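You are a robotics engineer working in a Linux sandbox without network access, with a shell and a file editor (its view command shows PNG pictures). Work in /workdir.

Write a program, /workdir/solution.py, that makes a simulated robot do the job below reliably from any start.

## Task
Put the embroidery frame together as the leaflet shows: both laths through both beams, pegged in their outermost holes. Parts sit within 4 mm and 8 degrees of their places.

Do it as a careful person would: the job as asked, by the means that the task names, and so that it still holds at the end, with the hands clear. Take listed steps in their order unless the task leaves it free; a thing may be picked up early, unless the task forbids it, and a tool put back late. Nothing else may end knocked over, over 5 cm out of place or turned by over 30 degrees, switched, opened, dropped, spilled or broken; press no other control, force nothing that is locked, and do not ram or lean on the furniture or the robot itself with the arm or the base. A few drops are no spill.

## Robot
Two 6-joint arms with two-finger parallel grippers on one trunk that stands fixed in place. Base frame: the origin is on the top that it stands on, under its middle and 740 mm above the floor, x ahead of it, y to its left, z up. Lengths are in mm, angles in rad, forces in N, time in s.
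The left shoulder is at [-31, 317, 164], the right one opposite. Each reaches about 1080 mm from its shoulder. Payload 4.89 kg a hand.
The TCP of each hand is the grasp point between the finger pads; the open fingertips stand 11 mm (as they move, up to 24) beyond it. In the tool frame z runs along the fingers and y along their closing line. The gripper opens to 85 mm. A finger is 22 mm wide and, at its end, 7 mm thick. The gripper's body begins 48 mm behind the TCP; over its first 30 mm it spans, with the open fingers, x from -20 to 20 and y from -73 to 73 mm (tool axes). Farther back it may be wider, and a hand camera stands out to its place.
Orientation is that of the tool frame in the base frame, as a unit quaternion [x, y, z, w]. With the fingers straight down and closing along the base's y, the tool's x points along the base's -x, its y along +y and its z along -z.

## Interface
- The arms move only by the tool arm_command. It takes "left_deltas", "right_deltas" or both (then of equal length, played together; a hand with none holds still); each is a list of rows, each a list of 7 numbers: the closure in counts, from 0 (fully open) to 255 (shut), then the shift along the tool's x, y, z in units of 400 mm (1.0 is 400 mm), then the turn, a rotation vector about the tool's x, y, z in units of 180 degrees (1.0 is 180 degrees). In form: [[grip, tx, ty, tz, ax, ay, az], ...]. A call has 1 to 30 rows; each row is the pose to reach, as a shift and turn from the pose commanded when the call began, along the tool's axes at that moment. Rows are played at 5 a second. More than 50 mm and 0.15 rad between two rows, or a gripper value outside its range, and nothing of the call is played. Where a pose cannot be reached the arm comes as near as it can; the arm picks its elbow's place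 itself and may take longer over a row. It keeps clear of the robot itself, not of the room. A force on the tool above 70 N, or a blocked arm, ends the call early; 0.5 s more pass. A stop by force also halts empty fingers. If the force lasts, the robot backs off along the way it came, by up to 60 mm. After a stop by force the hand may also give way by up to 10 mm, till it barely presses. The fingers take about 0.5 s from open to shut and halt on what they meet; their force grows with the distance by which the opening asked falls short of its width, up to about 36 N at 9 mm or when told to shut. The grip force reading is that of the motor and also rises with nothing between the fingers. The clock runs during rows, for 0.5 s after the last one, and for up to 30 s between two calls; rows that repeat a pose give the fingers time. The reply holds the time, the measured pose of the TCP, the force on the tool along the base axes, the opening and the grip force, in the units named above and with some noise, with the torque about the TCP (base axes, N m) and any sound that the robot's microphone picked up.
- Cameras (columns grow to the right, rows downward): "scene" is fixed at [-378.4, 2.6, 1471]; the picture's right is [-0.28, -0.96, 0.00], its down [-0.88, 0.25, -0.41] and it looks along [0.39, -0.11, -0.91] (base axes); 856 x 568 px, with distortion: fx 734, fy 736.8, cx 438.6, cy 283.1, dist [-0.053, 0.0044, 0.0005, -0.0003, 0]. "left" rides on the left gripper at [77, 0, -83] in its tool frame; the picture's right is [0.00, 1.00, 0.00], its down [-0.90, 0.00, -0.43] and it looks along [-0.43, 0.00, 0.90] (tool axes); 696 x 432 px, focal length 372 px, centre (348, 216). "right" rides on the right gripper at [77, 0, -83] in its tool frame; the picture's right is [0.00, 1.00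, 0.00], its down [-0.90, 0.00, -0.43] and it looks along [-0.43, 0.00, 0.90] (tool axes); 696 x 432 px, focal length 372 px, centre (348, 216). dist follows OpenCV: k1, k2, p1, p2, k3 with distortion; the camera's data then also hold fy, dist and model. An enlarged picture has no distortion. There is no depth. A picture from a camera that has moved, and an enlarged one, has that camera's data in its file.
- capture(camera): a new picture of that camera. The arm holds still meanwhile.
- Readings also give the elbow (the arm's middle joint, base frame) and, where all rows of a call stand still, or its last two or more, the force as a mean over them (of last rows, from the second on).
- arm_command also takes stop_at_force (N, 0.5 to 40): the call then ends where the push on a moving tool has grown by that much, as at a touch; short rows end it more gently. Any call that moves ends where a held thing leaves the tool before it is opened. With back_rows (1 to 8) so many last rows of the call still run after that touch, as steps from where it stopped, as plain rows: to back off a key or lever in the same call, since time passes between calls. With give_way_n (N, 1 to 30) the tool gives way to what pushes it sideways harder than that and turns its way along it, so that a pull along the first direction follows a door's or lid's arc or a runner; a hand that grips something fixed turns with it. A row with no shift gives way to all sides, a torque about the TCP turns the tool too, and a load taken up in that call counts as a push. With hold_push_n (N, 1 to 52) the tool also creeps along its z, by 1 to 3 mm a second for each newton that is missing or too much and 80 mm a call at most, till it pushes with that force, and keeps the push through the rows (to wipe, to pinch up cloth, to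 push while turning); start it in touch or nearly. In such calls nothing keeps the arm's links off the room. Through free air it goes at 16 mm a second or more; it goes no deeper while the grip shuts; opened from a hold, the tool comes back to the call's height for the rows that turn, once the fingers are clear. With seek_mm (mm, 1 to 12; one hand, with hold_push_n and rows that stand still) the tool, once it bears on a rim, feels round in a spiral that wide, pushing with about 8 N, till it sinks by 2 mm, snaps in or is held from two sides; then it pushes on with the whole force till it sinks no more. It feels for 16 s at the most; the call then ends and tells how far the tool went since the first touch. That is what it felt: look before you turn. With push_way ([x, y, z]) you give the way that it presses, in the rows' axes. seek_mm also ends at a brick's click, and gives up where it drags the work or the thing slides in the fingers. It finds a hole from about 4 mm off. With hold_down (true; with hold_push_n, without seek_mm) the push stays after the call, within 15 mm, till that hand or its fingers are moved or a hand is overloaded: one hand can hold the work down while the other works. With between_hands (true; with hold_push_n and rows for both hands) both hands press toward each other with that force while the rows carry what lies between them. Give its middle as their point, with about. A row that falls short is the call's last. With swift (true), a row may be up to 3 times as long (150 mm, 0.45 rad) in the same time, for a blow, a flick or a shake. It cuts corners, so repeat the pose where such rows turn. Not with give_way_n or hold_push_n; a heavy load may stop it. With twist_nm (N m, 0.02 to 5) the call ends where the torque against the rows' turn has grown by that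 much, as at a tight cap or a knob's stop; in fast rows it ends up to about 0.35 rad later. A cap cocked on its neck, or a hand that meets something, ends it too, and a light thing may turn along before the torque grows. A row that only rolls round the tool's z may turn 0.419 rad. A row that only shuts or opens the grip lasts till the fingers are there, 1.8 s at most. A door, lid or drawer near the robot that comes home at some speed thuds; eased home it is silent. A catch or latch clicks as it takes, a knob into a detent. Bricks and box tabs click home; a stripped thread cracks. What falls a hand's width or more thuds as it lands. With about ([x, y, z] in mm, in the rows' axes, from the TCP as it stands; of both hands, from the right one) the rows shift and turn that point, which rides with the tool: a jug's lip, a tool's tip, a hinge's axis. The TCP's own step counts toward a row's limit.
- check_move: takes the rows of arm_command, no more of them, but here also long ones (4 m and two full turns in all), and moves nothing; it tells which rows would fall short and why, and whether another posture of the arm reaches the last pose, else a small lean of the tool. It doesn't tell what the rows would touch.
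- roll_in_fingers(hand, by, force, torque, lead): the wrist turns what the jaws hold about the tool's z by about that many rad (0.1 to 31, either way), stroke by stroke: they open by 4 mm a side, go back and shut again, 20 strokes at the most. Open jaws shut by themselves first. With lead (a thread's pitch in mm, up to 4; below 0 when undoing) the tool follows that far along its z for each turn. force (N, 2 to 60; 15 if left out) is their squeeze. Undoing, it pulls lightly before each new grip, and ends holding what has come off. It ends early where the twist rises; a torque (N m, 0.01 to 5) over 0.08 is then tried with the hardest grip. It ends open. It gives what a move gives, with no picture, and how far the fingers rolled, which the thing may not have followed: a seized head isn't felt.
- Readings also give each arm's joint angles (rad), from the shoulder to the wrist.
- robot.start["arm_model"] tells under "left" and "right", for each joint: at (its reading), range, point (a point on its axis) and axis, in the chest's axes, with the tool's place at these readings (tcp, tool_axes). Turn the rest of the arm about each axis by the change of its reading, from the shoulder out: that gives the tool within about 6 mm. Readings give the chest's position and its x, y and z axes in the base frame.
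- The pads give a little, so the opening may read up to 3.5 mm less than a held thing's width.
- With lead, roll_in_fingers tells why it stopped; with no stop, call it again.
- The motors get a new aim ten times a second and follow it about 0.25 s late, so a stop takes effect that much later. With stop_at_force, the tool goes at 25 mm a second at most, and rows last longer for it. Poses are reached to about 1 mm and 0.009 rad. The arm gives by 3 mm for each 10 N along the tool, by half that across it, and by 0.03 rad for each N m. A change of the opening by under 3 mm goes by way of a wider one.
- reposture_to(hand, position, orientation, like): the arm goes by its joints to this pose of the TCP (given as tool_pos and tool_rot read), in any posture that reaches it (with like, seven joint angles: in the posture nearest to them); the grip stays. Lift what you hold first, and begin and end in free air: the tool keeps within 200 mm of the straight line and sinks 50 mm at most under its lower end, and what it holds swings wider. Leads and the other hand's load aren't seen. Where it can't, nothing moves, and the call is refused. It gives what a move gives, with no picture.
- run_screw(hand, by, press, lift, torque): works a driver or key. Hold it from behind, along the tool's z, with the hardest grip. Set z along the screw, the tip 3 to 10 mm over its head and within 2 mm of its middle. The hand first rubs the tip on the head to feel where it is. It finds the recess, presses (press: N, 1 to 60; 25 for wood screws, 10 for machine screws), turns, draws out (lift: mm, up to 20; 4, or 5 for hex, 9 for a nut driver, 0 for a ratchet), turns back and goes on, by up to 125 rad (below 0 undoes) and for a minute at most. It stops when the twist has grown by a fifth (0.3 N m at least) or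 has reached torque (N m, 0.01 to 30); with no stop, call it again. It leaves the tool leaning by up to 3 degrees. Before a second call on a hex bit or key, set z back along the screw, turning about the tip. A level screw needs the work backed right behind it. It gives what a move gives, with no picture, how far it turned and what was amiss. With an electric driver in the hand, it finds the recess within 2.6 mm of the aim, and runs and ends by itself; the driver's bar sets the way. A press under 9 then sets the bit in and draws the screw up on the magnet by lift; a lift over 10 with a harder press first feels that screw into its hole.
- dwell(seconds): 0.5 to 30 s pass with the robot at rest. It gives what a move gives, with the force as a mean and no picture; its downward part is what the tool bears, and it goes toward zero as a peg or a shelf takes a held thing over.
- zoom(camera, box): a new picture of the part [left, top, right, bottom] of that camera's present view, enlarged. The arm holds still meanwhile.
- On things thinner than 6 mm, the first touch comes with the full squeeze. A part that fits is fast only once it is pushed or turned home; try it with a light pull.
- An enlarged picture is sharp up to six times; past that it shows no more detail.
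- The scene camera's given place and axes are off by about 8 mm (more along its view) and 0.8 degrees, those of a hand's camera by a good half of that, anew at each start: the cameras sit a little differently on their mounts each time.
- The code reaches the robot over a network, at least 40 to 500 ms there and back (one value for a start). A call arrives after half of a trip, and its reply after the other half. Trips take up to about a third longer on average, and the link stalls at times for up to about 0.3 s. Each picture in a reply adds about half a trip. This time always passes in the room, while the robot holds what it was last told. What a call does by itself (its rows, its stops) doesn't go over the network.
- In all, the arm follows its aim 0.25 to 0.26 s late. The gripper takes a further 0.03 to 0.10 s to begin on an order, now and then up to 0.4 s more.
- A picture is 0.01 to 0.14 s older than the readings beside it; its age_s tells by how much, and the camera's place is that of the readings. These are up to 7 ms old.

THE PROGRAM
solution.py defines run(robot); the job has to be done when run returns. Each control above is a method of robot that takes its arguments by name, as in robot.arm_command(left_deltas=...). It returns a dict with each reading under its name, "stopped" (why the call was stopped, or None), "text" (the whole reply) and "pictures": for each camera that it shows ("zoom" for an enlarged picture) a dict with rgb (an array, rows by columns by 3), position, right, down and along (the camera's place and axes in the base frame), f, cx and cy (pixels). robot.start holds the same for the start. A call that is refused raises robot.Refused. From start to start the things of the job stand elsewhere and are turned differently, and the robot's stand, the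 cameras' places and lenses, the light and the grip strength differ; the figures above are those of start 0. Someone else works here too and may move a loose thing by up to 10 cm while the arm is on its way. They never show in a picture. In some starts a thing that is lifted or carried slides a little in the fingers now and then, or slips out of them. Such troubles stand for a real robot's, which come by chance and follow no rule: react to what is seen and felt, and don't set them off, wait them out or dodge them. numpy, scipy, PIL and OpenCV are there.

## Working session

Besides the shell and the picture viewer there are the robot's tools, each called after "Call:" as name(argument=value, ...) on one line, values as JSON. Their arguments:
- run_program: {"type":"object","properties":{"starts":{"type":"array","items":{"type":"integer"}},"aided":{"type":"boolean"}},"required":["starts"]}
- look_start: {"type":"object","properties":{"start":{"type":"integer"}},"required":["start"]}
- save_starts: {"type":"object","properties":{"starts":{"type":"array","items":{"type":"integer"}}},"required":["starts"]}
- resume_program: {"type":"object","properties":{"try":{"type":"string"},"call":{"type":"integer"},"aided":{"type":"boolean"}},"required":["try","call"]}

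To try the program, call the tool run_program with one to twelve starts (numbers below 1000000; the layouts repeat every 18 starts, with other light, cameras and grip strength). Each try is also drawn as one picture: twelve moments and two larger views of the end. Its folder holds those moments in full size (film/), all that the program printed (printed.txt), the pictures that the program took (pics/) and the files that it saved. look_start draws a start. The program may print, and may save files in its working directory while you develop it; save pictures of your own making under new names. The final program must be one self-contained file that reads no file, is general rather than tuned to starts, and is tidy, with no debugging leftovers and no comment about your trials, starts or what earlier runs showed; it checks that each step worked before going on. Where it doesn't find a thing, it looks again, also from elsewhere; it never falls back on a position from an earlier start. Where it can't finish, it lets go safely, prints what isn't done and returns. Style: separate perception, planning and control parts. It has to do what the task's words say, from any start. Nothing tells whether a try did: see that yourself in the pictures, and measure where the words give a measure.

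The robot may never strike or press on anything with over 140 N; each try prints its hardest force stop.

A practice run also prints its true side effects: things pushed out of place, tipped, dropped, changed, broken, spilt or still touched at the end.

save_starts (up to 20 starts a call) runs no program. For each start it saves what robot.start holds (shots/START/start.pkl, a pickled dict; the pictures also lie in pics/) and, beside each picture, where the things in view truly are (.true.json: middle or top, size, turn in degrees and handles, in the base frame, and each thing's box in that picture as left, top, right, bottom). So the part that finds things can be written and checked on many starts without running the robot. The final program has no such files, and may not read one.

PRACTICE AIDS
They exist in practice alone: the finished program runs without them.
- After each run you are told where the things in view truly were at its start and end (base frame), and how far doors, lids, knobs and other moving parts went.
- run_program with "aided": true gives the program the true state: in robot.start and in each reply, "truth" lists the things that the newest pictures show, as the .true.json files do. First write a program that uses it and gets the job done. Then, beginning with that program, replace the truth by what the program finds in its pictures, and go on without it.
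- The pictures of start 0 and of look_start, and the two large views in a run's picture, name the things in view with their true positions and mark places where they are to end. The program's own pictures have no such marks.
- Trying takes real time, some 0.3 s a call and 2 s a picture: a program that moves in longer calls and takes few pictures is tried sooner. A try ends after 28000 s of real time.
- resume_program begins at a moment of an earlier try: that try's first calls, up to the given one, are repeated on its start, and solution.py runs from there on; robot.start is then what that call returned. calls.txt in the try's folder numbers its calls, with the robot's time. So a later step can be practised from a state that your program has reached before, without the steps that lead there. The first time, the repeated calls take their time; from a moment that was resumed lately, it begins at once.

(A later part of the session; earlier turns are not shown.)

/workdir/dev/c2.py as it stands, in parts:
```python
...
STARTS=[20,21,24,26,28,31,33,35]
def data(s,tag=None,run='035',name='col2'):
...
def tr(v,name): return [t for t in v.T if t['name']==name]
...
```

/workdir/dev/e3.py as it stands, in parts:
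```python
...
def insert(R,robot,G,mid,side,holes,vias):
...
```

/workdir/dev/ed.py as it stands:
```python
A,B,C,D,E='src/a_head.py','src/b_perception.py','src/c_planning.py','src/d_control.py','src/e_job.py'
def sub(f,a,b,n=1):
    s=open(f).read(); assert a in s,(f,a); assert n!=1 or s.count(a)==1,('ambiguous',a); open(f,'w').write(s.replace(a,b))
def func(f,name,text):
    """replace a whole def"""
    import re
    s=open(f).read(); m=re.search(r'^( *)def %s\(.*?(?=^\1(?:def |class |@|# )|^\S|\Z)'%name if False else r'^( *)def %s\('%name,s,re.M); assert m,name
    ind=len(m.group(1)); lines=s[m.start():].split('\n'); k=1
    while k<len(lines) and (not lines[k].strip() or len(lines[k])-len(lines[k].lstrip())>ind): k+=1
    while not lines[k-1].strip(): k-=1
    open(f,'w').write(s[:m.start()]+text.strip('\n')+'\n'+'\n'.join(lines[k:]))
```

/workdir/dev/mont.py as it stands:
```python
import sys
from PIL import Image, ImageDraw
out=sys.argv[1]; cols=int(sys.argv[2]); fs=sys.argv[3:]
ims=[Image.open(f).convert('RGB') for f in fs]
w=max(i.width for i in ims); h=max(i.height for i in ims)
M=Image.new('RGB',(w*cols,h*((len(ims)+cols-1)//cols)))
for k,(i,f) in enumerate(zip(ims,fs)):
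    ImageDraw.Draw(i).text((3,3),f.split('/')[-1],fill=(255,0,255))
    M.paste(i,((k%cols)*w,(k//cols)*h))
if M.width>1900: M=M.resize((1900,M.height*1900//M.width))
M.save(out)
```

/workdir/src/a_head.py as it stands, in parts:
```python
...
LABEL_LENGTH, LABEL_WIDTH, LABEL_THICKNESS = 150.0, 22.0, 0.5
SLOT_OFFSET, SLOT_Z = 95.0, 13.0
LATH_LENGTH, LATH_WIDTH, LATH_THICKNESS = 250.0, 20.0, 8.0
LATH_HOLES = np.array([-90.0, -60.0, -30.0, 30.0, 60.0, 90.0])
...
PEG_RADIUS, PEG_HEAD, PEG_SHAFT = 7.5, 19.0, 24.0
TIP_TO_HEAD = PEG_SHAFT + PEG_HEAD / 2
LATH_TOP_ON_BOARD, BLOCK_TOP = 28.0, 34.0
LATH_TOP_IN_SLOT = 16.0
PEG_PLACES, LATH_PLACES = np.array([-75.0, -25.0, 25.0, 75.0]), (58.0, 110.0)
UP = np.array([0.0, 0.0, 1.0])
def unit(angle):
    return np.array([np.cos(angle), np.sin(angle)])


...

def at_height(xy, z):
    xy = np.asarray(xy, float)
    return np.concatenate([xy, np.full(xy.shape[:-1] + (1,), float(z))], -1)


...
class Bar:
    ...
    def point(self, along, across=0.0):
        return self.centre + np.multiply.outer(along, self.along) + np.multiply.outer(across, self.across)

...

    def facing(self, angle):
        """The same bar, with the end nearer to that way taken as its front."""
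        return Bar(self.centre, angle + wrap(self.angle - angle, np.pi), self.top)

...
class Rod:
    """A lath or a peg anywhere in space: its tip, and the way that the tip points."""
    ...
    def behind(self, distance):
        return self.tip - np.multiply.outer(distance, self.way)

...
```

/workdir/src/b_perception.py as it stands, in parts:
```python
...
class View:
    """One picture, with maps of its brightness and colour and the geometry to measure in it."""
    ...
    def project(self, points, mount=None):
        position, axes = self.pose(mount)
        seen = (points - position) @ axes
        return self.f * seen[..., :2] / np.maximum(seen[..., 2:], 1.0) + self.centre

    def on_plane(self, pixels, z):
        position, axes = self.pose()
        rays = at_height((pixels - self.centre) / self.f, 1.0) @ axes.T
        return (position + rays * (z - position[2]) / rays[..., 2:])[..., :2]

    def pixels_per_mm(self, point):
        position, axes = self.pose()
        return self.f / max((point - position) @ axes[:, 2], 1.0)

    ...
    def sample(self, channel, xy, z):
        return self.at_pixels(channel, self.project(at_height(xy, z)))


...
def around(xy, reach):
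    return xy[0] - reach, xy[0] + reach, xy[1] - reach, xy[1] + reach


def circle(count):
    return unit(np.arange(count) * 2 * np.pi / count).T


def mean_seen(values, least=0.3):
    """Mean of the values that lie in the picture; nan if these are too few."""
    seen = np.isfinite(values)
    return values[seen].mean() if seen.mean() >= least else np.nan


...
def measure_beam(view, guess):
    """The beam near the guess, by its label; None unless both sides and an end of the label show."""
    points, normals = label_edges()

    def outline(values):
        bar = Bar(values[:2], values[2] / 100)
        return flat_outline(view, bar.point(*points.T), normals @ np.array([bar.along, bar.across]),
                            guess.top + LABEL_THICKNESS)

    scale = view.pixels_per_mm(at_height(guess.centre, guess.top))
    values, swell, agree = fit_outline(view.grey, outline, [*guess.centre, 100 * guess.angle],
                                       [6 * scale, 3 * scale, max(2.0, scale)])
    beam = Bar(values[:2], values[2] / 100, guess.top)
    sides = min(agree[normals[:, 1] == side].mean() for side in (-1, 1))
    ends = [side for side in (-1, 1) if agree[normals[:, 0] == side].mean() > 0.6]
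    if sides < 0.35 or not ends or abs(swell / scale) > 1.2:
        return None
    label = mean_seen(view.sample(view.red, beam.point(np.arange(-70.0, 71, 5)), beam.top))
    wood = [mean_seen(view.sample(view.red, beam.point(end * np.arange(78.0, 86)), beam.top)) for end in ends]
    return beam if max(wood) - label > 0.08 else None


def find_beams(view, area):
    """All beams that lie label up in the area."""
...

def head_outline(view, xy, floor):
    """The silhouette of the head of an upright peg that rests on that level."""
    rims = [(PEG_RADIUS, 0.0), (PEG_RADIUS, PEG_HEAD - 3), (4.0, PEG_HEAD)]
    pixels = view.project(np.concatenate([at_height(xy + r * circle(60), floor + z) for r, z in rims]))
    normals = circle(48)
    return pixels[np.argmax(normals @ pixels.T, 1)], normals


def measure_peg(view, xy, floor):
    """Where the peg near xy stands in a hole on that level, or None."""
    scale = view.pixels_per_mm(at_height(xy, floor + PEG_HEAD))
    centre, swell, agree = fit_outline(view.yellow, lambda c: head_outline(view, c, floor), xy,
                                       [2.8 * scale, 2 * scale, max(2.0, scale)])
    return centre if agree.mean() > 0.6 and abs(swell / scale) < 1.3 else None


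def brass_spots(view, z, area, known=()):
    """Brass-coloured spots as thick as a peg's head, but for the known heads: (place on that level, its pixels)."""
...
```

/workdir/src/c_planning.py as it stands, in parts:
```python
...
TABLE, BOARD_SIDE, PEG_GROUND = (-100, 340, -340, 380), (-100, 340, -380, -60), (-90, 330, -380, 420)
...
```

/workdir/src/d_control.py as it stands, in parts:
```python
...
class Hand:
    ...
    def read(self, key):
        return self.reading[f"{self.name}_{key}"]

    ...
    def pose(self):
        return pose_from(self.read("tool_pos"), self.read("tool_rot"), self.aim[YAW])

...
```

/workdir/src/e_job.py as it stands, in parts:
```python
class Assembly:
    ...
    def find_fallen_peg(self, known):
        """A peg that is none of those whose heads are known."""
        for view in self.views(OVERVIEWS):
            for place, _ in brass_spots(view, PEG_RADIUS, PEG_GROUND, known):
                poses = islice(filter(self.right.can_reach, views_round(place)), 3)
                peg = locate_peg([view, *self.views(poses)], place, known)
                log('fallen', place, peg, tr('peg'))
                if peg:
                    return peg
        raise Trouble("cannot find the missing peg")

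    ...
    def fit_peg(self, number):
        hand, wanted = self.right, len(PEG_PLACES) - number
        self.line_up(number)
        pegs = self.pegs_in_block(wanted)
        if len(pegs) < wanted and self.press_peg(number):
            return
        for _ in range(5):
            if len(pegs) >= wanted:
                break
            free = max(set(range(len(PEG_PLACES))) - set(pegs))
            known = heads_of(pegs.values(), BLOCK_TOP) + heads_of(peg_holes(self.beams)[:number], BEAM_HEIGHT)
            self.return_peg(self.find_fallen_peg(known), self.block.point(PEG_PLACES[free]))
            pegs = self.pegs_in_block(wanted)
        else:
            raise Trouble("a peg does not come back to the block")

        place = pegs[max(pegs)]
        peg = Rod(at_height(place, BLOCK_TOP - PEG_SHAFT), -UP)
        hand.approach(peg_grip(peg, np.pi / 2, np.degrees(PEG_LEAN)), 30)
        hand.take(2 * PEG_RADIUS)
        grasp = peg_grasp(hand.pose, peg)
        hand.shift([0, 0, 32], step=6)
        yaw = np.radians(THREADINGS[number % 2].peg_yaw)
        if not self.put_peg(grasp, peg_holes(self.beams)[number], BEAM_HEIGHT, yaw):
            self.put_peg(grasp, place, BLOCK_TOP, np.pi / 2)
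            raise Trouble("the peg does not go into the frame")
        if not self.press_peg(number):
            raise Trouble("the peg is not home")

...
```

```bash
cd /workdir && cut -c1-220 runs/044_start1/printed.txt
```

```text
#0 0s MARK 0
#3 12s LEAFLET [([410.0, 156.0, 133.0], -98.0, 0)] right_deltas [-301.5, 250.2, 352.5] [276.4, -152.7, 349.0]
#3 12s MARK 1
#19 41s cal [ 4.52 -0.08  1.01 -0.    0.    0.01] block (108.10 -269.79 -0.03d z34.0) <33 -270 32 y90 t0> <83 -270 32 y90 t0> <133 -270 32 y90 t0> <183 -270 32 y90 t0>
#19 41s MARK 2
#23 49s beams (82.21 148.89 -20.98d z26.0) (126.99 298.29 1.20d z26.0) rel [-11.68 155.54] <82 149 13 y-111 t0> <127 298 13 y-89 t0>
#30 59s held (81.86 147.89 -20.82d z26.0) (82.21 148.89 -20.98d z26.0)
#38 71s beams (100.14 156.51 -0.53d z26.0) (127.28 298.03 1.20d z26.0) rel [ 25.84 141.76] <100 157 13 y-90 t0> <127 298 13 y-89 t0>
#52 81s held (127.28 298.03 1.20d z26.0) (127.28 298.03 1.20d z26.0)
#60 95s beams (100.05 156.90 -0.52d z26.0) (100.94 218.10 -0.82d z26.0) rel [ 0.33 61.2 ] <100 157 13 y-90 t0> <101 218 13 y-91 t0>
#67 111s beams (100.18 153.32 -0.48d z26.0) (100.93 185.35 -0.48d z26.0) rel [ 0.48 32.04] <100 153 13 y-91 t0> <101 185 13 y-91 t0>
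#76 137s sight (99.81 153.58 -0.54d z26.0) (100.67 185.59 -0.51d z26.0) <100 154 13 y-91 t0> <101 186 13 y-91 t0>
#86 152s track [ 0.16 -0.47  0.35] -0.04
#88 157s track [ 0.12 -0.1   0.25] 0.1
#94 168s enter 0.3 True 82.23394346965539 12.898095303586881 [ 0.8  0.6 -2.6]
#99 175s depth 82.51248873049956 (194.40 94.23 -90.61d z16.0) <108 -160 24 y-90 t0> <194 94 12 y179 t1>
#99 175s MARK 3
#110 209s sight (122.50 226.27 10.07d z26.0) (117.60 257.87 10.05d z26.0) <123 226 13 y-80 t0> <118 258 13 y-80 t0>
#120 225s track [-0.07  0.97  0.33] -0.0
#122 230s track [-0.24 -0.08  0.24] -0.0
#128 240s enter 0.3 True 40.9290484269224 13.449552754712382 [ 2.9 -1.4  0.2]
#133 246s depth 40.28176070677072 (45.37 110.28 -80.53d z16.0) <45 110 10 y-171 t2> <226 183 12 y-171 t1>
#138 253s grip [46.91 101.09 30.45 | -80.53 28.00 0.00]
#141 258s stroke 83.41436260462126 [ 1.1  0.4 -1.7]
#146 264s depth 82.27718903466263 (38.45 151.71 -80.80d z16.0) <38 152 12 y-171 t1> <226 183 12 y-171 t1>
#146 264s MARK 4
#154 289s MARK 5
#156 292s beams (135.29 233.62 0.15d z26.0) (135.89 265.64 0.17d z26.0) rel [ 0.68 32.01] <135 234 13 y-90 t0> <136 266 13 y-90 t0>
#158 296s depth 80.44055301768762 (230.04 173.36 -90.39d z16.0) <40 174 12 y179 t1> <230 173 12 y180 t1>
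#164 305s grip [229.97 163.30 30.38 | -90.39 30.00 0.00]
#167 308s stroke 83.57226546039333 [-0.2  0.4 -0.9]
#172 314s depth 83.41300021061629 (230.39 176.33 -90.32d z16.0) <40 174 12 y179 t1> <230 176 12 y180 t1>
#174 321s pegs {0: array([  33.05, -270.09]), 1: array([  82.23, -270.42]), 2: array([ 133.21, -270.26]), 3: array([ 182.86, -270.07])} <33 -270 32 y90 t0> <83 -270 32 y90 t0> <133 -270 32 y90 t0> <183 -270 32 y90 t0>
#182 341s hole [231.56 265.94] [230.89 265.91] tip [232.99 243.77  41.7 ] <33 -270 32 y90 t0> <83 -270 32 y90 t0> <233 244 63 y-90 t0>
#188 351s STOP right [231.00 259.70 54.50 | -90.09 30.18 0.02] for [231.55 259.42 49.85 | -90.16 30.10 -0.04] 7 (right hand): the force on the tool changed by as much as [-0.5 -0.1 -0.2]
#188 351s    in [-0.57 -0.27 -0.  ] [-0.5 -0.1 -0.2]
#195 362s STOP right [231.00 262.40 71.10 | -89.41 29.84 -0.32] for [231.34 262.41 65.37 | -89.82 29.66 -0.05] 3 (right hand): the force on the tool changed by as much as [ 0.2 -0.3  0.6]
#195 362s proud -0.011404610069646992 [ 0.2 -0.3  0.6] <33 -270 32 y90 t0> <83 -270 32 y90 t0> <231 266 23 y-90 t0>
#196 363s MARK 6
#199 369s beams (135.41 233.71 0.08d z26.0) (135.86 265.83 0.05d z26.0) rel [ 0.5  32.12] <135 233 13 y-90 t0> <136 266 13 y-90 t0>
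#201 373s depth 81.64048044515523 (39.74 174.39 -90.63d z16.0) <40 174 12 y179 t1> <230 176 12 y180 t1>
#211 387s grip [39.76 176.39 28.11 | 89.37 0.00 0.00]
#214 390s stroke 83.4754585026561 [ 0.9 -0.3 -0.1]
#219 401s depth 83.1941410307322 (39.06 175.95 -90.80d z16.0) <39 176 12 y179 t1> <230 176 12 y180 t1>
#221 408s pegs {0: array([  33.18, -269.79]), 2: array([ 133.27, -269.92]), 1: array([  82.38, -270.03])} <33 -270 32 y90 t0> <83 -270 32 y90 t0> <133 -270 32 y90 t0>
#232 430s hole [ 40.38 265.49] [ 40.86 265.74] tip [ 60.26 255.19  43.91] <33 -270 32 y90 t0> <61 255 66 y-30 t0>
#238 440s STOP right [45.40 262.40 53.60 | -29.66 29.94 0.14] for [46.07 263.03 49.52 | -29.93 29.94 0.20] 7 (right hand): the force on the tool changed by as much as [ 0.3 -0.3  0.7]
#238 440s    in [-0.3  -0.19 -0.11] [ 0.3 -0.3  0.7]
#244 450s STOP right [43.10 263.60 71.20 | -30.13 30.51 -0.07] for [43.89 264.04 65.04 | -30.32 30.06 -0.13] 3 (right hand): the force on the tool changed by as much as [ 0.3 -0.9  0.8]
#244 450s proud 0.08859538993036153 [ 0.3 -0.9  0.8] <33 -270 32 y90 t0> <40 265 23 y-29 t0>
#245 451s MARK 7
#248 456s beams (135.35 233.76 -0.03d z26.0) (135.62 265.96 -0.01d z26.0) rel [ 0.25 32.2 ] <135 234 13 y-90 t0> <135 266 13 y-90 t0>
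#253 465s STOP right [135.10 266.50 49.70 | 0.11 0.11 -0.11] for [135.60 265.53 43.70 | -0.24 0.00 0.22] 1 (right hand): the force on the tool changed by as much as [ 0.4  1.  -0.4]
#254 469s dragged [ 0.3 -3.1 15.3] [136.50 292.70 49.80 | 0.11 -0.00 -0.23]
#255 470s STOP right [134.90 291.10 91.60 | 0.11 0.11 -0.11] for [136.50 292.70 99.80 | -0.24 0.00 0.22]  [-0.8 -0.4  0.6]
#259 476s NOT FOUND both beams [212.90 250.60 164.10 | 0.36 25.07 -0.55]
#261 478s NOT FOUND both beams [210.60 200.20 232.10 | 0.36 25.07 -0.55]
#263 480s NOT FOUND both beams [149.30 201.00 200.60 | 0.15 25.07 -0.15]
#265 483s beams (135.48 233.72 -0.05d z26.0) (136.41 291.72 0.41d z26.0) rel [ 0.87 58.  ] <136 234 13 y-90 t0> <137 292 13 y-90 t0>
#273 494s held (135.64 233.06 -0.02d z26.0) (135.48 233.72 -0.05d z26.0)
#282 510s beams (137.32 112.03 0.31d z26.0) (136.70 291.75 0.39d z26.0) rel [  0.36 179.72] <137 112 13 y-90 t0> <137 292 13 y-90 t0>
#284 515s pegs {0: array([  33.38, -269.63]), 1: array([  82.6 , -269.92])} <33 -270 32 y90 t0> <83 -270 32 y90 t0> <41 291 24 y-29 t0>
#294 536s hole [232.62 111.42] [232.32 112.55] tip [231.49  89.51  42.41] <33 -270 32 y90 t0> <231 89 64 y-90 t1> <41 291 24 y-29 t0>
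#300 546s STOP right [232.00 104.40 55.10 | -89.69 30.00 0.08] for [231.71 104.23 51.42 | -89.89 29.84 -0.02] 6 (right hand): the force on the tool changed by as much as [1.1 0.1 1. ]
#300 546s    in [-0.72 -0.31  0.01] [1.1 0.1 1. ]
#306 556s STOP right [232.70 112.00 71.00 | -90.18 30.00 0.05] for [231.94 110.88 64.56 | -90.30 30.00 -0.08] 3 (right hand): the force on the tool changed by as much as [-0.3 -0.2  0.9]
#306 556s proud -0.11140461006964131 [-0.3 -0.2  0.9] <33 -270 32 y90 t0> <232 110 24 y-90 t0> <41 290 24 y-29 t0>
#307 558s MARK 8
#310 563s beams (136.70 110.81 -0.15d z26.0) (136.51 291.45 0.28d z26.0) rel [ -0.67 180.64] <137 111 13 y-90 t0> <137 291 13 y-90 t0>
#317 573s held (136.70 111.06 -0.13d z26.0) (136.70 110.81 -0.15d z26.0)
#324 582s beams (137.53 111.47 0.39d z26.0) (136.60 291.65 0.28d z26.0) rel [  0.29 180.18] <138 111 13 y-90 t0> <137 291 13 y-90 t0>
#326 586s pegs {0: array([  33.37, -269.76])} <33 -270 32 y90 t0> <233 112 24 y-89 t0> <41 290 24 y-29 t0>
#338 609s hole [ 42.34 110.72] [ 42.53 110.82] tip [64.25 99.41 43.52] <64 99 65 y-30 t0> <233 112 24 y-89 t0> <41 290 24 y-29 t0>
#344 619s STOP right [47.50 107.30 54.90 | -29.98 30.14 -0.09] for [48.94 107.11 50.64 | -29.98 29.98 0.22] 6 (right hand): the force on the tool changed by as much as [-0.6 -1.1  1.1]
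#344 619s    in [-0.59 -0.01  0.12] [-0.6 -1.1  1.1]
#350 629s STOP right [45.70 110.10 71.20 | -29.98 30.14 -0.09] for [45.62 109.91 64.24 | -30.02 29.87 0.09] 2 (right hand): the force on the tool changed by as much as [-0.3  0.5  0.4]
#350 629s proud 0.08859538993036153 [-0.3  0.5  0.4] <42 110 23 y-30 t0> <232 112 24 y-89 t0> <41 291 24 y-29 t0>
#351 630s MARK 9
#354 634s beams (137.18 111.29 0.41d z26.0) (136.71 291.62 0.28d z26.0) rel [  0.82 180.34] <137 111 13 y-90 t0> <137 291 13 y-90 t0>
#356 636s corners [None, None, None, None] [array([231.71, 292.09]), array([ 41.71, 291.15]), array([232.17, 111.97]), array([ 42.18, 110.61])]
#358 638s corners [array([231.73, 291.36]), array([ 41.62, 290.84]), array([232.23, 111.84]), array([ 41.38, 110.39])] [array([231.71, 292.09]), array([ 41.71, 291.15]), array([232.17, 111.97]), array([ 42.18, 110.61])]
The frame is put together.
```

View /workdir/dev/leaf.png

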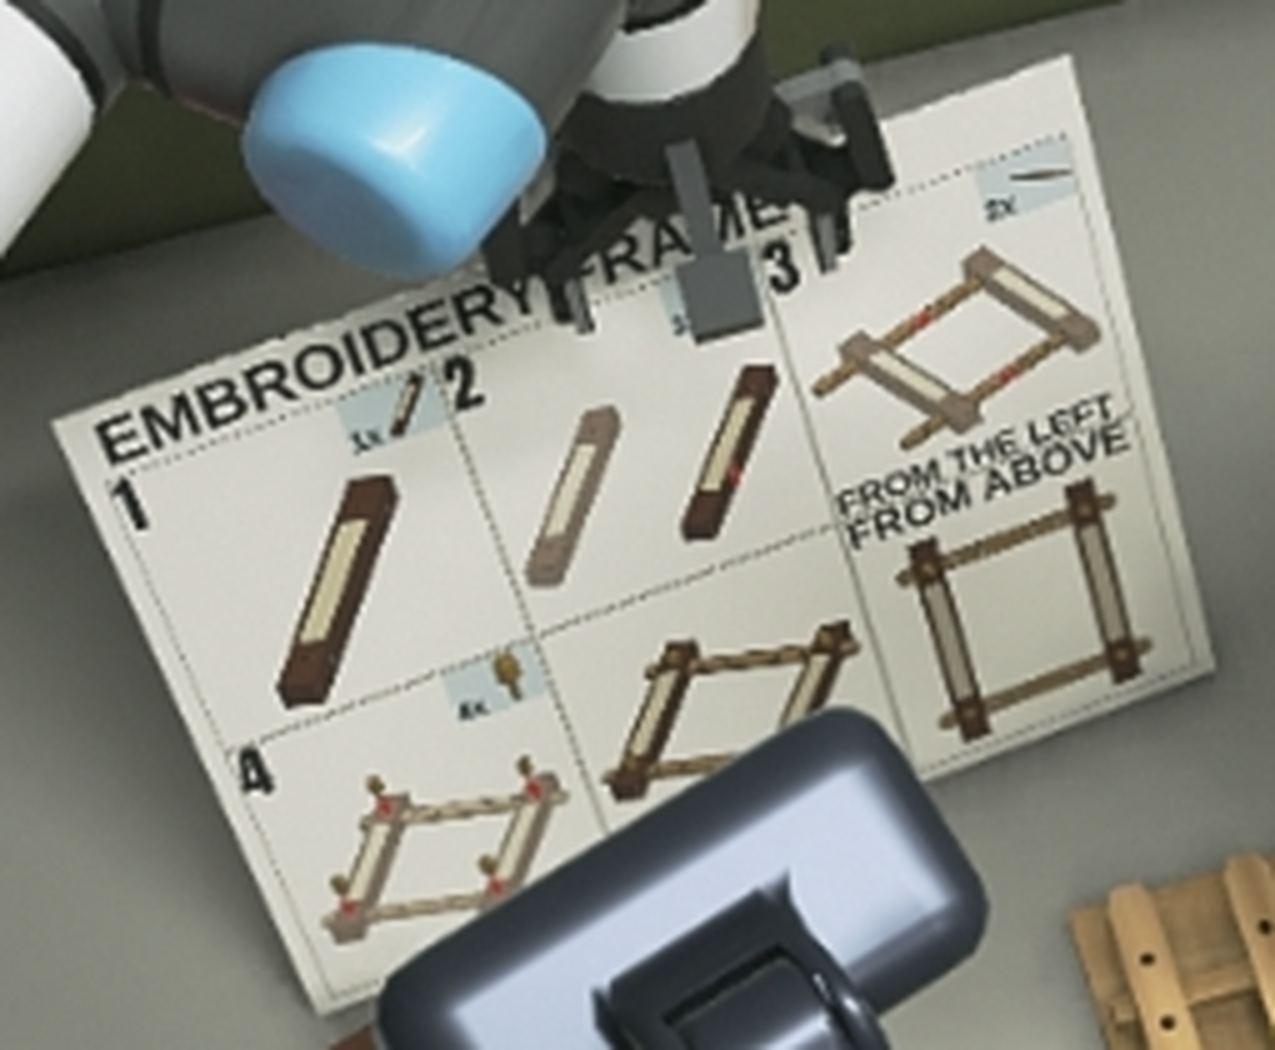

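```bash
cd /workdir && ls runs/044_start1/ runs/044_start1/pics | grep -v scene | grep -v json | tr '\n' ' ' | cut -c1-3000; sed -n 250,268p runs/044_start1/calls.txt | cut -c1-160
```

```text
runs/044_start1/: calls.txt film film.png marks.txt pics printed.txt solution.py  runs/044_start1/pics: 000_left.png 000_right.png 010_right.png 013_right.png 016_right.png 019_right.png 022_right.png 025_right.png 028_right.png 032_right.png 035_right.png 038_right.png 046_right.png 058_right.png 074_right.png 087_right.png 098_right.png 112_right.png 115_right.png 124_right.png 128_right.png 142_right.png 159_right.png 162_right.png 171_right.png 175_right.png 188_right.png 202_right.png 216_right.png 219_right.png 235_right.png 238_right.png 249_right.png 268_right.png 271_right.png 291_right.png 294_right.png 308_right.png 326_right.png 340_right.png 343_right.png 346_right.png 349_right.png 358_right.png 370_right.png 373_right.png 386_right.png 403_right.png 411_right.png 420_right.png 423_right.png 437_right.png 454_right.png 456_right.png 459_right.png 
250 373.4 s arm_command
251 373.6 s capture
252 373.9 s capture
253 374.1 s check_move
254 374.3 s check_move
255 374.5 s check_move
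256 374.6 s check_move
257 374.8 s check_move
258 376.5 s arm_command
259 382.7 s arm_command
260 384.7 s arm_command
261 385.8 s arm_command
262 387.2 s arm_command
263 388.3 s arm_command
264 389.4 s arm_command
265 390.5 s arm_command
266 391.9 s arm_command
267 393.2 s arm_command
268 394.9 s arm_command
```

```bash
cd /workdir && python dev/mont.py dev/m1.png 2 runs/044_start1/pics/{340,343,346,349}_right.png
```

```text
(no output)
```

View /workdir/dev/m1.png

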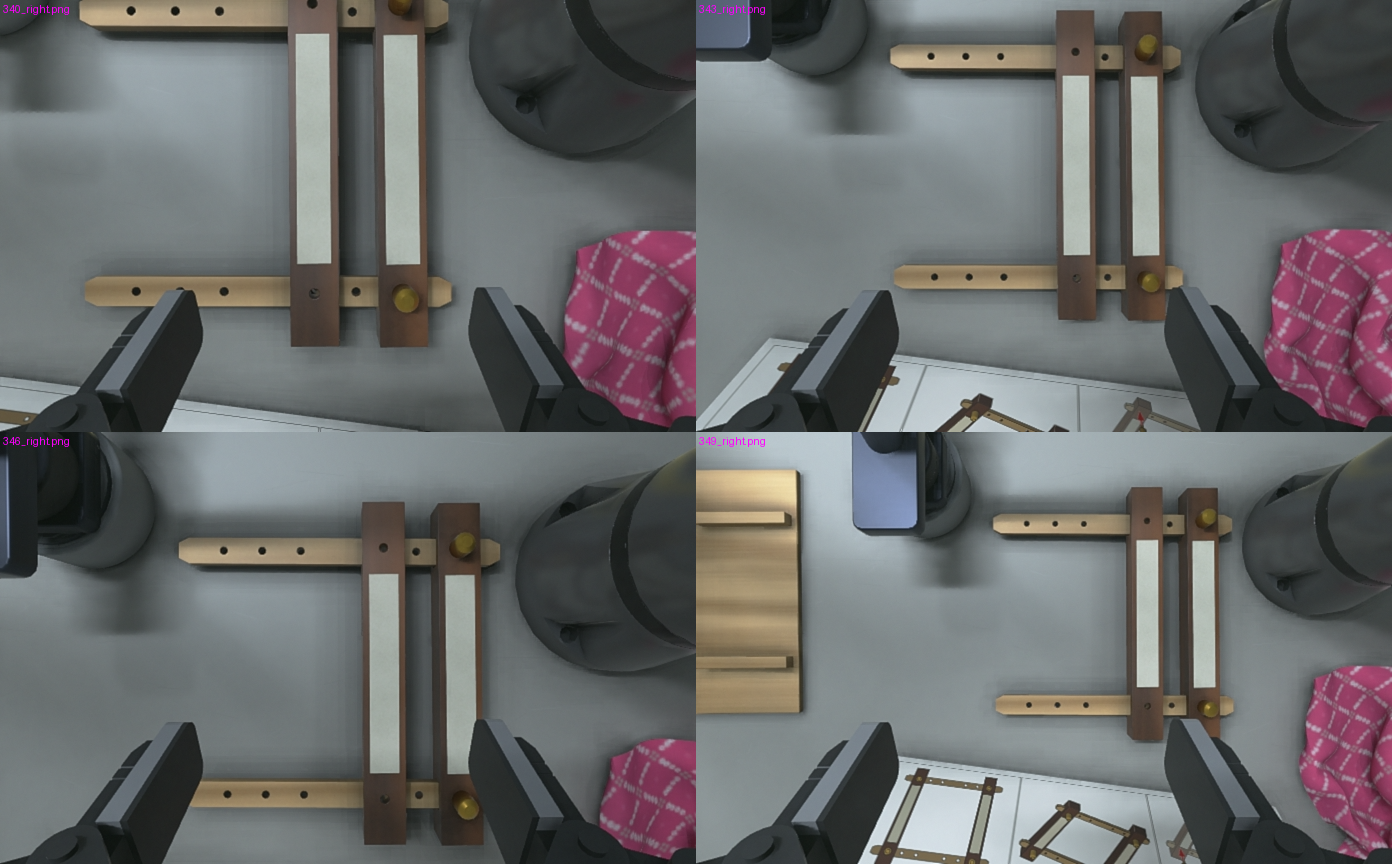

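```bash
cd /workdir && cat runs/044_start1/pics/340_right.json | cut -c1-900; cat > dev/off.py <<'EOF'
"""offline views from a run's saved pictures"""
import json,glob,numpy as np,cv2,os
from PIL import Image
exec(''.join(open('/workdir/src/'+f).read() for f in ('a_head.py','b_perception.py','c_planning.py')))
np.set_printoptions(precision=2,suppress=True,linewidth=200)
def log(*a): print("   ",*a)
def camera_of(run):
    for line in open(f'/workdir/runs/{run}/marks.txt').read().split('\n')[::-1]:
        if line:
            st=eval(line)[2]; c=st['right'][1]['camera']
            if c:
                cam=object.__new__(Camera); vars(cam).update({k:np.array(v[1]) for k,v in c[1].items()}); cam.from_tool=np.zeros(3); return cam
def load(run,n,cam=None):
    f=f'/workdir/runs/{run}/pics/{n:03d}_right' if isinstance(n,int) else n[:-4]
    j=json.load(open(f+'.json')); j['rgb']=np.asarray(Image.open(f+'.png').convert('RGB'))
    v=View(j,cam or camera_of(run),j['position']); v.rgb=j['rgb']; v.name=os.path.basename(f)
    return v
def fb(b): return None if b is None else '(%.2f %.2f %.2fd z%.1f)'%(*b.centre,np.degrees(b.angle),b.top)
def sheet(ims,cols,f='/workdir/dev/m1.png'):
    h,w=ims[0].shape[:2]; M=np.zeros((h*((len(ims)+cols-1)//cols),w*cols,3),np.uint8)
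    for k,i in enumerate(ims): M[k//cols*h:k//cols*h+h,k%cols*w:k%cols*w+w]=i if i.ndim==3 else i[...,None]
    Image.fromarray(M).save(f)
def crop(v,p,r=22,n=110,ch=None):
    c=v.project(np.array(p,float)); s=v.pixels_per_mm(np.array(p,float))*r
    g=np.stack(np.meshgrid(np.linspace(-s,s,n),np.linspace(-s,s,n)),-1)+c
    return cv2.remap(v.rgb if ch is None else np.clip(ch,0,255).astype(np.uint8),g[...,0].astype(np.float32),g[...,1].astype(np.float32),cv2.INTER_CUBIC)
EOF
python - <<'EOF'
import sys; sys.path.insert(0,'/workdir/dev')
from off import *
for n in (340,343,346,349):
    v=load('044_start1',n); print(n,[fb(b) for b in find_beams(v,TABLE)])
EOF
```

```text
{"position": [179.2, 250.0, 271.4], "right": [-0.0016, 1.0, 0.0077], "down": [1.0, 0.0015, 0.0077], "along": [0.0077, 0.0077, -0.9999], "f": 372.3, "cx": 348.0, "cy": 216.0, "age_s": 0.029}
340 ['(137.06 234.49 179.99d z26.0)', '(137.97 292.41 -179.60d z26.0)', '(147.32 266.16 -179.77d z26.0)']
343 ['(137.20 234.49 179.98d z26.0)', '(138.14 292.41 -179.62d z26.0)', '(149.18 266.74 -180.23d z26.0)']
346 ['(136.86 234.53 179.96d z26.0)', '(145.71 268.07 -180.11d z26.0)', '(137.93 292.56 180.42d z26.0)']
349 ['(137.03 234.27 179.95d z26.0)', '(137.96 292.24 -179.59d z26.0)']
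```

```bash
cd /workdir && python - <<'EOF'
import sys; sys.path.insert(0,'/workdir/dev')
from off import *
for run,ns in (('044_start1',(340,343,346,349,358,32,238)),):
  for n in ns:
    v=load(run,n)
    for b in find_beams(v,TABLE):
        S=lambda ch,s,t=0: mean_seen(v.sample(ch,b.point(np.array(s,float),t),26))
        lab=np.arange(-70,71,5)
        print(n,fb(b),'label l %.2f r %.2f y %.2f'%(S(v.light,lab),S(v.red,lab),S(v.yellow,lab)),'ends',[('%.2f %.2f'%(S(v.light,e*np.arange(78,86))-S(v.light,lab),S(v.red,e*np.arange(78,86))-S(v.red,lab))) for e in(-1,1)],'beyond',[('%.2f %.2f'%(S(v.light,e*np.arange(108,126))-S(v.light,lab),S(v.red,e*np.arange(108,126))-S(v.red,lab))) for e in(-1,1)])
EOF
python dev/mont.py dev/m1.png 6 shots/{0..17}/pics/*scene.png
```

```text
340 (137.06 234.49 179.99d z26.0) label l 5.24 r 0.01 y 0.04 ends ['-0.89 0.15', '-0.53 0.19'] beyond ['-1.04 0.19', 'nan nan']
340 (137.97 292.41 -179.60d z26.0) label l 5.21 r 0.01 y 0.04 ends ['-0.90 0.23', '-0.81 0.24'] beyond ['-1.02 0.29', 'nan nan']
340 (147.32 266.16 -179.77d z26.0) label l 4.58 r -0.00 y -0.01 ends ['0.10 0.18', '-0.85 -0.04'] beyond ['0.14 0.01', 'nan nan']
343 (137.20 234.49 179.98d z26.0) label l 5.26 r 0.01 y 0.04 ends ['-0.91 0.16', '-0.62 0.22'] beyond ['-1.04 0.21', '-0.83 0.21']
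343 (138.14 292.41 -179.62d z26.0) label l 5.24 r 0.01 y 0.04 ends ['-0.91 0.24', '-0.86 0.26'] beyond ['-0.98 0.29', '-0.96 0.23']
343 (149.18 266.74 -180.23d z26.0) label l 4.60 r 0.00 y -0.01 ends ['0.14 0.17', '-0.34 -0.01'] beyond ['0.22 0.00', '-0.20 0.03']
346 (136.86 234.53 179.96d z26.0) label l 5.17 r 0.01 y 0.04 ends ['-1.03 0.18', '-0.61 0.23'] beyond ['-1.19 0.18', '-0.82 0.21']
346 (145.71 268.07 -180.11d z26.0) label l 4.48 r -0.00 y -0.01 ends ['0.00 0.18', '-0.18 -0.00'] beyond ['-0.04 0.00', '-0.22 0.03']
346 (137.93 292.56 180.42d z26.0) label l 5.14 r 0.01 y 0.04 ends ['-1.06 0.25', '-0.87 0.26'] beyond ['-1.22 0.20', '-0.99 0.25']
349 (137.03 234.27 179.95d z26.0) label l 5.30 r 0.01 y 0.04 ends ['-0.95 0.19', '-0.73 0.27'] beyond ['-1.05 0.22', '-0.90 0.24']
349 (137.96 292.24 -179.59d z26.0) label l 5.27 r 0.01 y 0.04 ends ['-0.95 0.25', '-0.93 0.29'] beyond ['-0.77 0.16', '-1.03 0.26']
358 (136.82 233.83 -180.02d z26.0) label l 4.76 r 0.00 y 0.05 ends ['nan nan', '-0.22 0.23'] beyond ['nan nan', 'nan nan']
358 (137.97 292.82 -179.60d z26.0) label l 4.40 r -0.02 y 0.05 ends ['nan nan', '-0.27 0.33'] beyond ['nan nan', 'nan nan']
```

View /workdir/dev/m1.png

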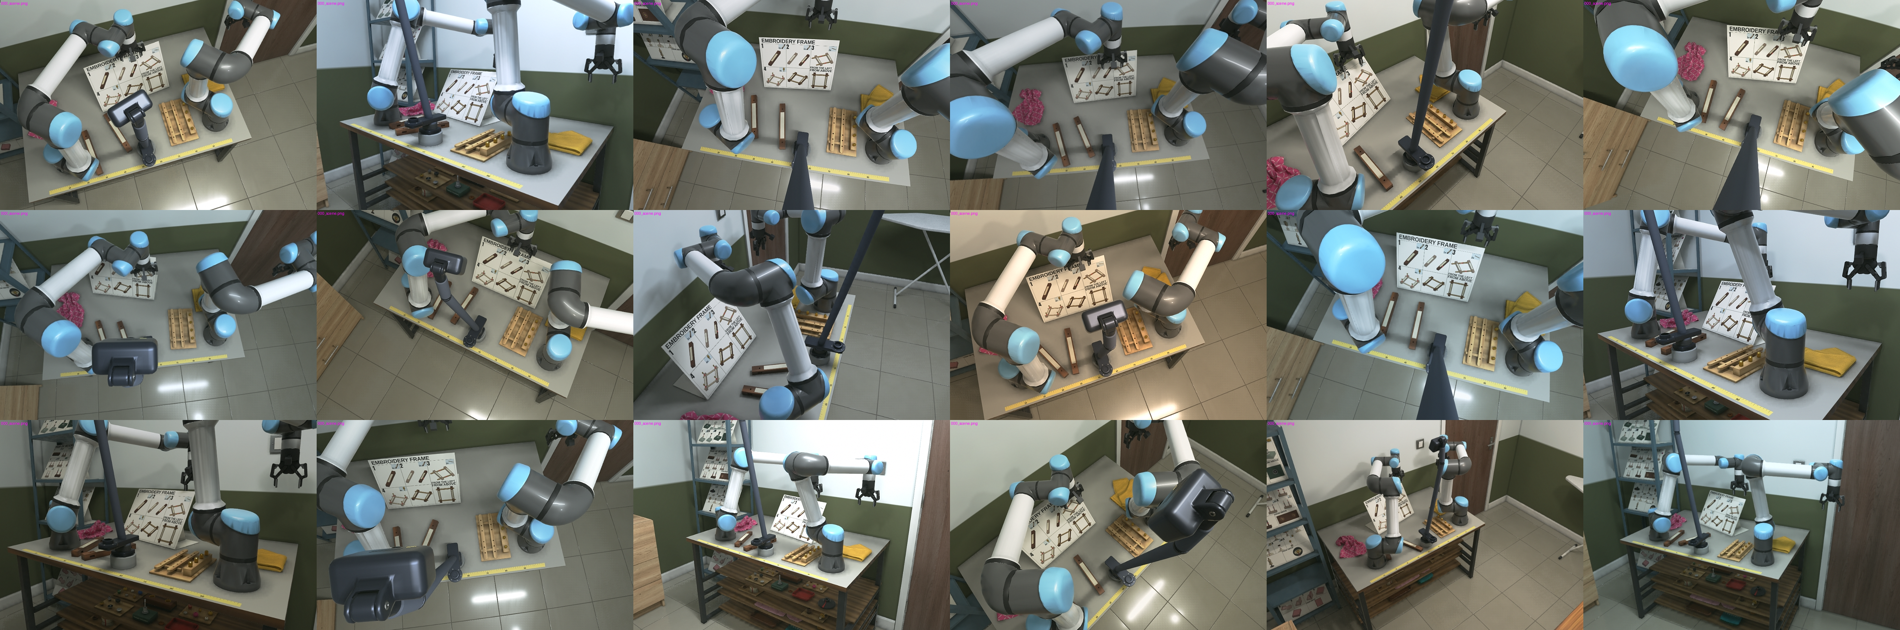

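```bash
cd /workdir && python - <<'EOF'
import sys; sys.path.insert(0,'dev')
from ed import *
sub(B,"""    wood = [mean_seen(view.sample(view.red, beam.point(end * np.arange(78.0, 86)), beam.top)) for end in ends]
    return beam if max(wood) - label > 0.08 else None""","""    wood = [np.fmin(*(mean_seen(view.sample(view.red, beam.point(end * stretch), beam.top)) for stretch in BARE_ENDS))
            for end in ends]
    return beam if max(wood) - label > 0.08 else None""")
sub(A,"SLOT_OFFSET, SLOT_Z = 95.0, 13.0\n","BARE_ENDS = np.arange(78.0, 86), np.arange(110.0, 124)\nSLOT_OFFSET, SLOT_Z = 95.0, 13.0\n")
EOF
grep -n "fallen\|peg fit" runs/044_start0/printed.txt | head -3 | cut -c1-250; ls runs/044_start0/pics | grep right.png | tr '\n' ' ' | sed 's/_right.png//g'
```

```text
46:#253 436s peg fit 0.44 4
47:#253 436s fallen [113.84  -6.64] Rod(tip=array([111.53,  -7.32, -14.2 ]), way=array([-0.11,  0.07, -0.99])) <33 -270 32 y90 t0> <83 -270 32 y90 t0> <115 -10 22 y-57 t180>
68:#339 589s peg fit 0.38 3
000 008 011 014 017 020 023 026 030 033 036 046 058 090 101 115 140 143 153 157 171 188 191 199 202 212 228 245 261 275 278 281 298 301 304 307 310 320 324 328 332 343 356 359 374 393 396 399 402 405 416 419 422 425 428 432 440 459 462 465 468 472 476 480 485 488 491 494 497 507 511 515 519 524 527 530 533 536 546 550 554 558 563 566 569 572 575 585 589 593 597 
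```

```bash
cd /workdir && python - <<'EOF'
import sys; sys.path.insert(0,'/workdir/dev')
from off import *
ims=[]
for ns,p in (((320,324,328,332),(115,-10,12)),((419,422,425,428,432,440),(233,322,8))):
  row=[];row2=[]
  for n in ns:
    v=load('044_start0',n); pos,ax=v.pose(); d=np.array(p)-pos
    print(n,pos,'off vertical %.0f'%np.degrees(np.arccos(-d[2]/np.linalg.norm(d))),v.project(np.array(p,float)))
    row.append(crop(v,p,45,220)); row2.append(np.repeat(crop(v,p,45,220,v.yellow*255)[...,None],3,2))
  z=[np.zeros((220,220,3),np.uint8)]*(6-len(row))
  ims+=row+z+row2+z
sheet(ims,6)
EOF
```

```text
320 [ 155.27 -112.12  309.24] off vertical 20 [477.52 161.51]
324 [110.07 -10.71 208.54] off vertical 1 [350.45 221.  ]
328 [142.86 -63.39 198.22] off vertical 18 [354.14 222.06]
332 [151.78  48.27 197.31] off vertical 20 [352.29 207.59]
419 [154.68  27.48 308.23] off vertical 45 [713.35 308.24]
422 [146.18 184.78 306.33] off vertical 29 [519.27 318.52]
425 [193.88   3.22 310.63] off vertical 47 [ 398.99 -187.23]
428 [190.18 223.92 304.73] off vertical 20 [402.94  87.52]
432 [230.36 318.19 208.53] off vertical 1 [355.91 215.58]
440 [146.53 317.27 189.61] off vertical 25 [357.4  212.66]
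```

View /workdir/dev/m1.png

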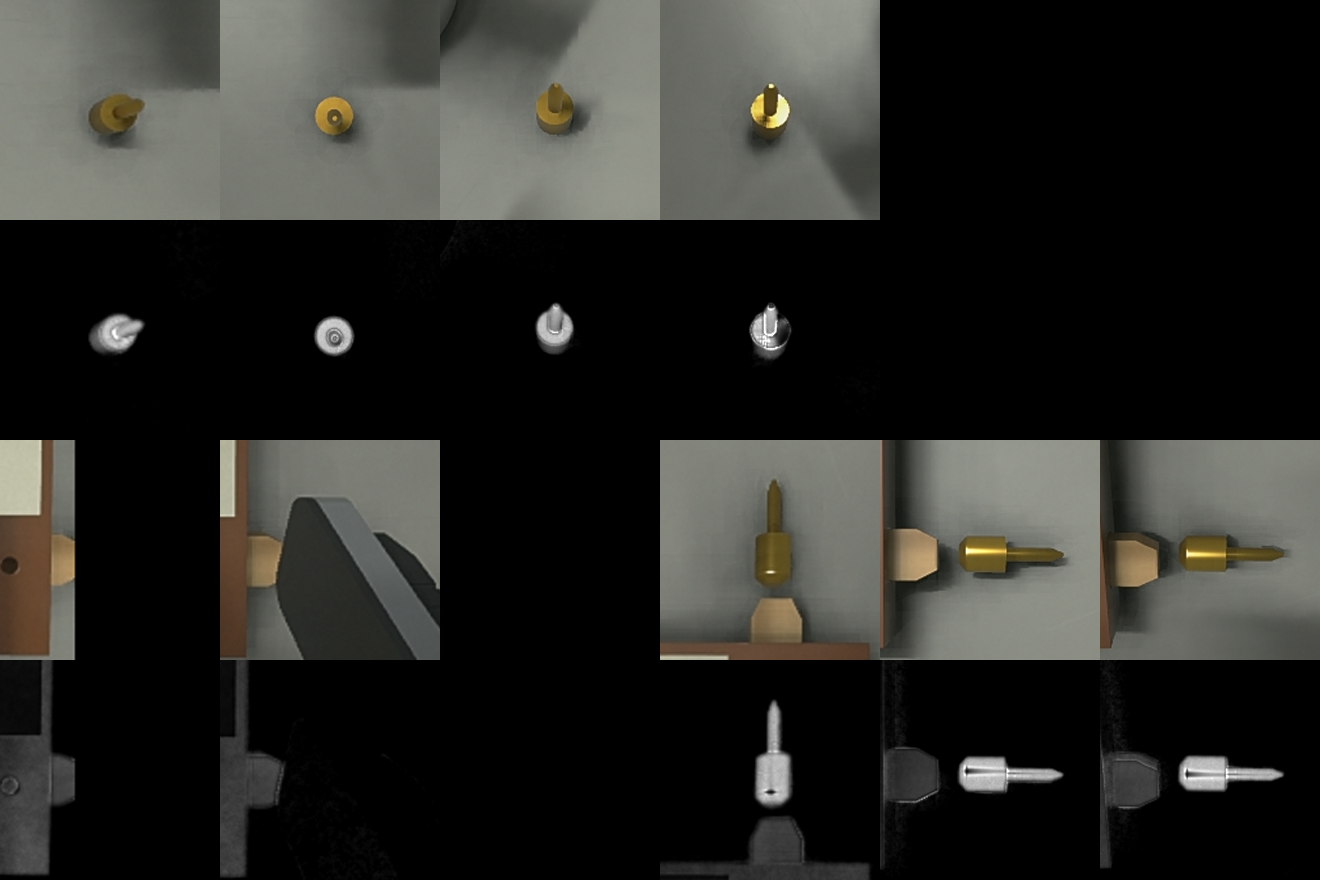

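```bash
cd /workdir && python - <<'EOF'
import sys; sys.path.insert(0,'dev')
from ed import *
sub(A,"TIP_TO_HEAD = PEG_SHAFT + PEG_HEAD / 2\n","""TIP_TO_HEAD = PEG_SHAFT + PEG_HEAD / 2
SHAFT_RIMS = np.array([(0.0, 1.0), (4.0, 2.9), (PEG_SHAFT, 2.9)])  # distance from the tip, radius
HEAD_RIMS = np.array([(PEG_SHAFT, PEG_RADIUS), (40.0, PEG_RADIUS), (PEG_SHAFT + PEG_HEAD, 4.0)])
""")
sub(A,'''    def facing(self, angle):
        """The same lath,''','''    def rings(self, rims):
        """Points on circles round the rod, each given by its distance from the tip and its radius."""
        level = at_height(unit(self.heading + np.pi / 2), 0)
        ring = circle(40) @ np.array([level, np.cross(self.way, level)])
        return np.concatenate([self.behind(distance) + radius * ring for distance, radius in rims])

    def facing(self, angle):
        """The same lath,''')
sub(B,'''def circle(count):
    return unit(np.arange(count) * 2 * np.pi / count).T


''','')
sub(A,'''def at_height(xy, z):''','''def circle(count):
    return unit(np.arange(count) * 2 * np.pi / count).T


def at_height(xy, z):''')
func(B,'head_outline','''
def hull_outline(view, points):
    """The silhouette of the convex body that these points span: pixels and their outward normals."""
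    pixels, normals = view.project(points), circle(48)
    return pixels[np.argmax(normals @ pixels.T, 1)], normals


def upright_peg(xy, floor):
    return Rod(at_height(xy, floor - PEG_SHAFT), -UP)
''')
sub(B,"lambda c: head_outline(view, c, floor), xy,\n                                       [2.8 * scale, 2 * scale, max(2.0, scale)])","lambda c: hull_outline(view, upright_peg(c, floor).rings(HEAD_RIMS)),\n                                       xy, [2.8 * scale, 2 * scale, max(2.0, scale)])")
func(B,'locate_peg','''
def outside_of_peg(view, pixels, peg):
    """How far these pixels lie outside the peg's silhouette."""
    hulls = [hull_outline(view, peg.rings(rims)) for rims in (SHAFT_RIMS, HEAD_RIMS)]
    return np.minimum(*((pixels @ normals.T - (edge * normals).sum(1)).max(1) for edge, normals in hulls))


def locate_peg(views, near, known):
    """The peg near that place that is none of the known ones, however it lies, by its shape in the views; or None."""
    seen, rays = [], []
    for view in views:
        spots = brass_spots(view, PEG_RADIUS, around(near, 45), known)
        if spots:
            place, inside = min(spots, key=lambda spot: np.linalg.norm(spot[0] - near))
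            pixels = np.argwhere(ndimage.binary_dilation(inside, iterations=10) & (np.indices(inside.shape).sum(0) % 2 == 0))
            seen.append((view, pixels[:, ::-1], inside[tuple(pixels.T)]))
            middle = view.project(at_height(place, PEG_RADIUS))
            rays.append([at_height(view.on_plane(middle, z), z) for z in range(6, 56, 2)])
    if len(seen) < 2:
        return None
    head = np.mean(rays, 0)[np.argmin(np.var(rays, 0).sum(1))]

    def peg_of(values):
        way = values[3:] / np.linalg.norm(values[3:])
        return Rod(values[:3] + TIP_TO_HEAD * way, way)

    def misses(values, blur):
        peg = peg_of(values)
        wrong = [0.5 - 0.5 * np.tanh(outside_of_peg(view, pixels, peg) / blur) - inside for view, pixels, inside in seen]
        sunk = min(0.0, peg.rings([*SHAFT_RIMS, *HEAD_RIMS])[:, 2].min())
        return np.concatenate(wrong + [[sunk, np.linalg.norm(values[3:]) / TIP_TO_HEAD - 1]])

    ways = [UP, -UP, *at_height(circle(6), 0.0)]
    fits = [least_squares(misses, [*head, *TIP_TO_HEAD * way], args=(3.0,), x_scale=10.0, max_nfev=12) for way in ways]
    fit = least_squares(misses, min(fits, key=lambda fit: fit.cost).x, args=(1.0,), x_scale=10.0, max_nfev=20)
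    wrong = (np.abs(fit.fun) > 0.5).sum() / sum(inside.sum() for _, _, inside in seen)
    log('peg fit', round(wrong, 2), len(seen))
    return peg_of(fit.x) if wrong < 0.35 else None
''')
sub(E,"peg = Rod(at_height(place, BLOCK_TOP - PEG_SHAFT), -UP)","peg = upright_peg(place, BLOCK_TOP)")
EOF
python - <<'EOF'
import sys,time; sys.path.insert(0,'/workdir/dev')
from off import *
for ns,p in (((320,324,328,332),(115,-10)),((428,432,440),(233,322)),((472,476,480,485,488),(163,-55)),((507,511,515,519,524),(163,-55))):
    t=time.time(); vs=[load('044_start0',n) for n in ns]
    r=locate_peg(vs,np.array(p,float),[]); print(p,r and (r.behind(TIP_TO_HEAD),np.degrees([r.heading,r.rise])),'%.1fs'%(time.time()-t))
EOF
python - <<'EOF'
import sys,time; sys.path.insert(0,'/workdir/dev')
from c2 import *
for s in STARTS:
    V=data(s,'peg')
    if len(V)<3: continue
    V=V[-3:]
    T={tuple(np.round(t['centre'])):t for v in V for t in tr(v,'brass peg') if t['tilt']>5 or t['centre'][2]<30}
    for t in T.values():
        r=locate_peg(V,np.array(t['centre'][:2]),[])
        print(s,t['centre'],t['yaw'],t['tilt'],'->',r and (r.behind(21.5),np.degrees([r.heading,r.rise])))
EOF
```

```text
    peg fit 0.48 4
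(115, -10) None 1.1s
    peg fit 0.52 3
(233, 322) None 1.0s
    peg fit 0.42 3
(163, -55) None 1.2s
    peg fit 0.43 4
(163, -55) None 1.5s
    peg fit 0.45 3 20 [169.0, 91.0, 8.0] 10.0 90 -> None
    peg fit 0.43 3 20 [171.0, 21.0, 8.0] 11.0 90 -> None
    peg fit 0.4 2 20 [144.0, 210.0, 8.0] 5.0 90 -> None
    peg fit 0.4 3 24 [169.0, 84.0, 8.0] 12.0 90 -> None
    peg fit 0.62 3 24 [136.0, 42.0, 10.0] -58.0 99 -> None
    peg fit 0.62 3 24 [162.0, 134.0, 18.0] 0.0 135 -> None
    peg fit 0.35 3 26 [179.0, 55.0, 8.0] -157.0 90 -> (array([178.91,  55.12,   7.11]), array([-66.83,  -0.43]))
    peg fit 0.38 3 26 [185.0, -21.0, 8.0] -178.0 90 -> None
    peg fit 0.58 3 26 [149.0, 94.0, 20.0] 8.0 145 -> None
    peg fit 0.47 3 28 [167.0, 72.0, 22.0] -35.0 180 -> None
    peg fit 0.3 2 28 [130.0, 206.0, 8.0] 30.0 90 -> (array([130.26, 206.63,   6.69]), array([119.69,  -1.03]))
    peg fit 0.15 2 28 [167.0, -175.0, 16.0] 11.0 90 -> (array([ 167.04, -175.47,   14.22]), array([-79.63,  -3.58]))
    peg fit 0.29 3 31 [111.0, 12.0, 8.0] -26.0 90 -> (array([111.2 ,  12.04,   7.3 ]), array([-113.  ,   -0.57]))
    peg fit 0.38 3 31 [163.0, -4.0, 8.0] -5.0 90 -> None
    peg fit 0.25 2 31 [98.0, 264.0, 8.0] -38.0 90 -> (array([ 98.8 , 264.63,   6.88]), array([53.4 , -1.83]))
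    peg fit 0.36 2 33 [146.0, 237.0, 8.0] 3.0 90 -> None
    peg fit 0.42 3 33 [159.0, 60.0, 22.0] -27.0 180 -> None
    peg fit 0.29 3 33 [172.0, -6.0, 8.0] 164.0 90 -> (array([171.84,  -6.25,   6.73]), array([74.33, -1.16]))
    peg fit 0.65 3 35 [146.0, 110.0, 7.0] 73.0 90 -> None
    peg fit 0.65 3 35 [153.0, 88.0, 7.0] 17.0 79 -> None
35 [257.0, 17.0, 8.0] 17.0 90 -> None
```

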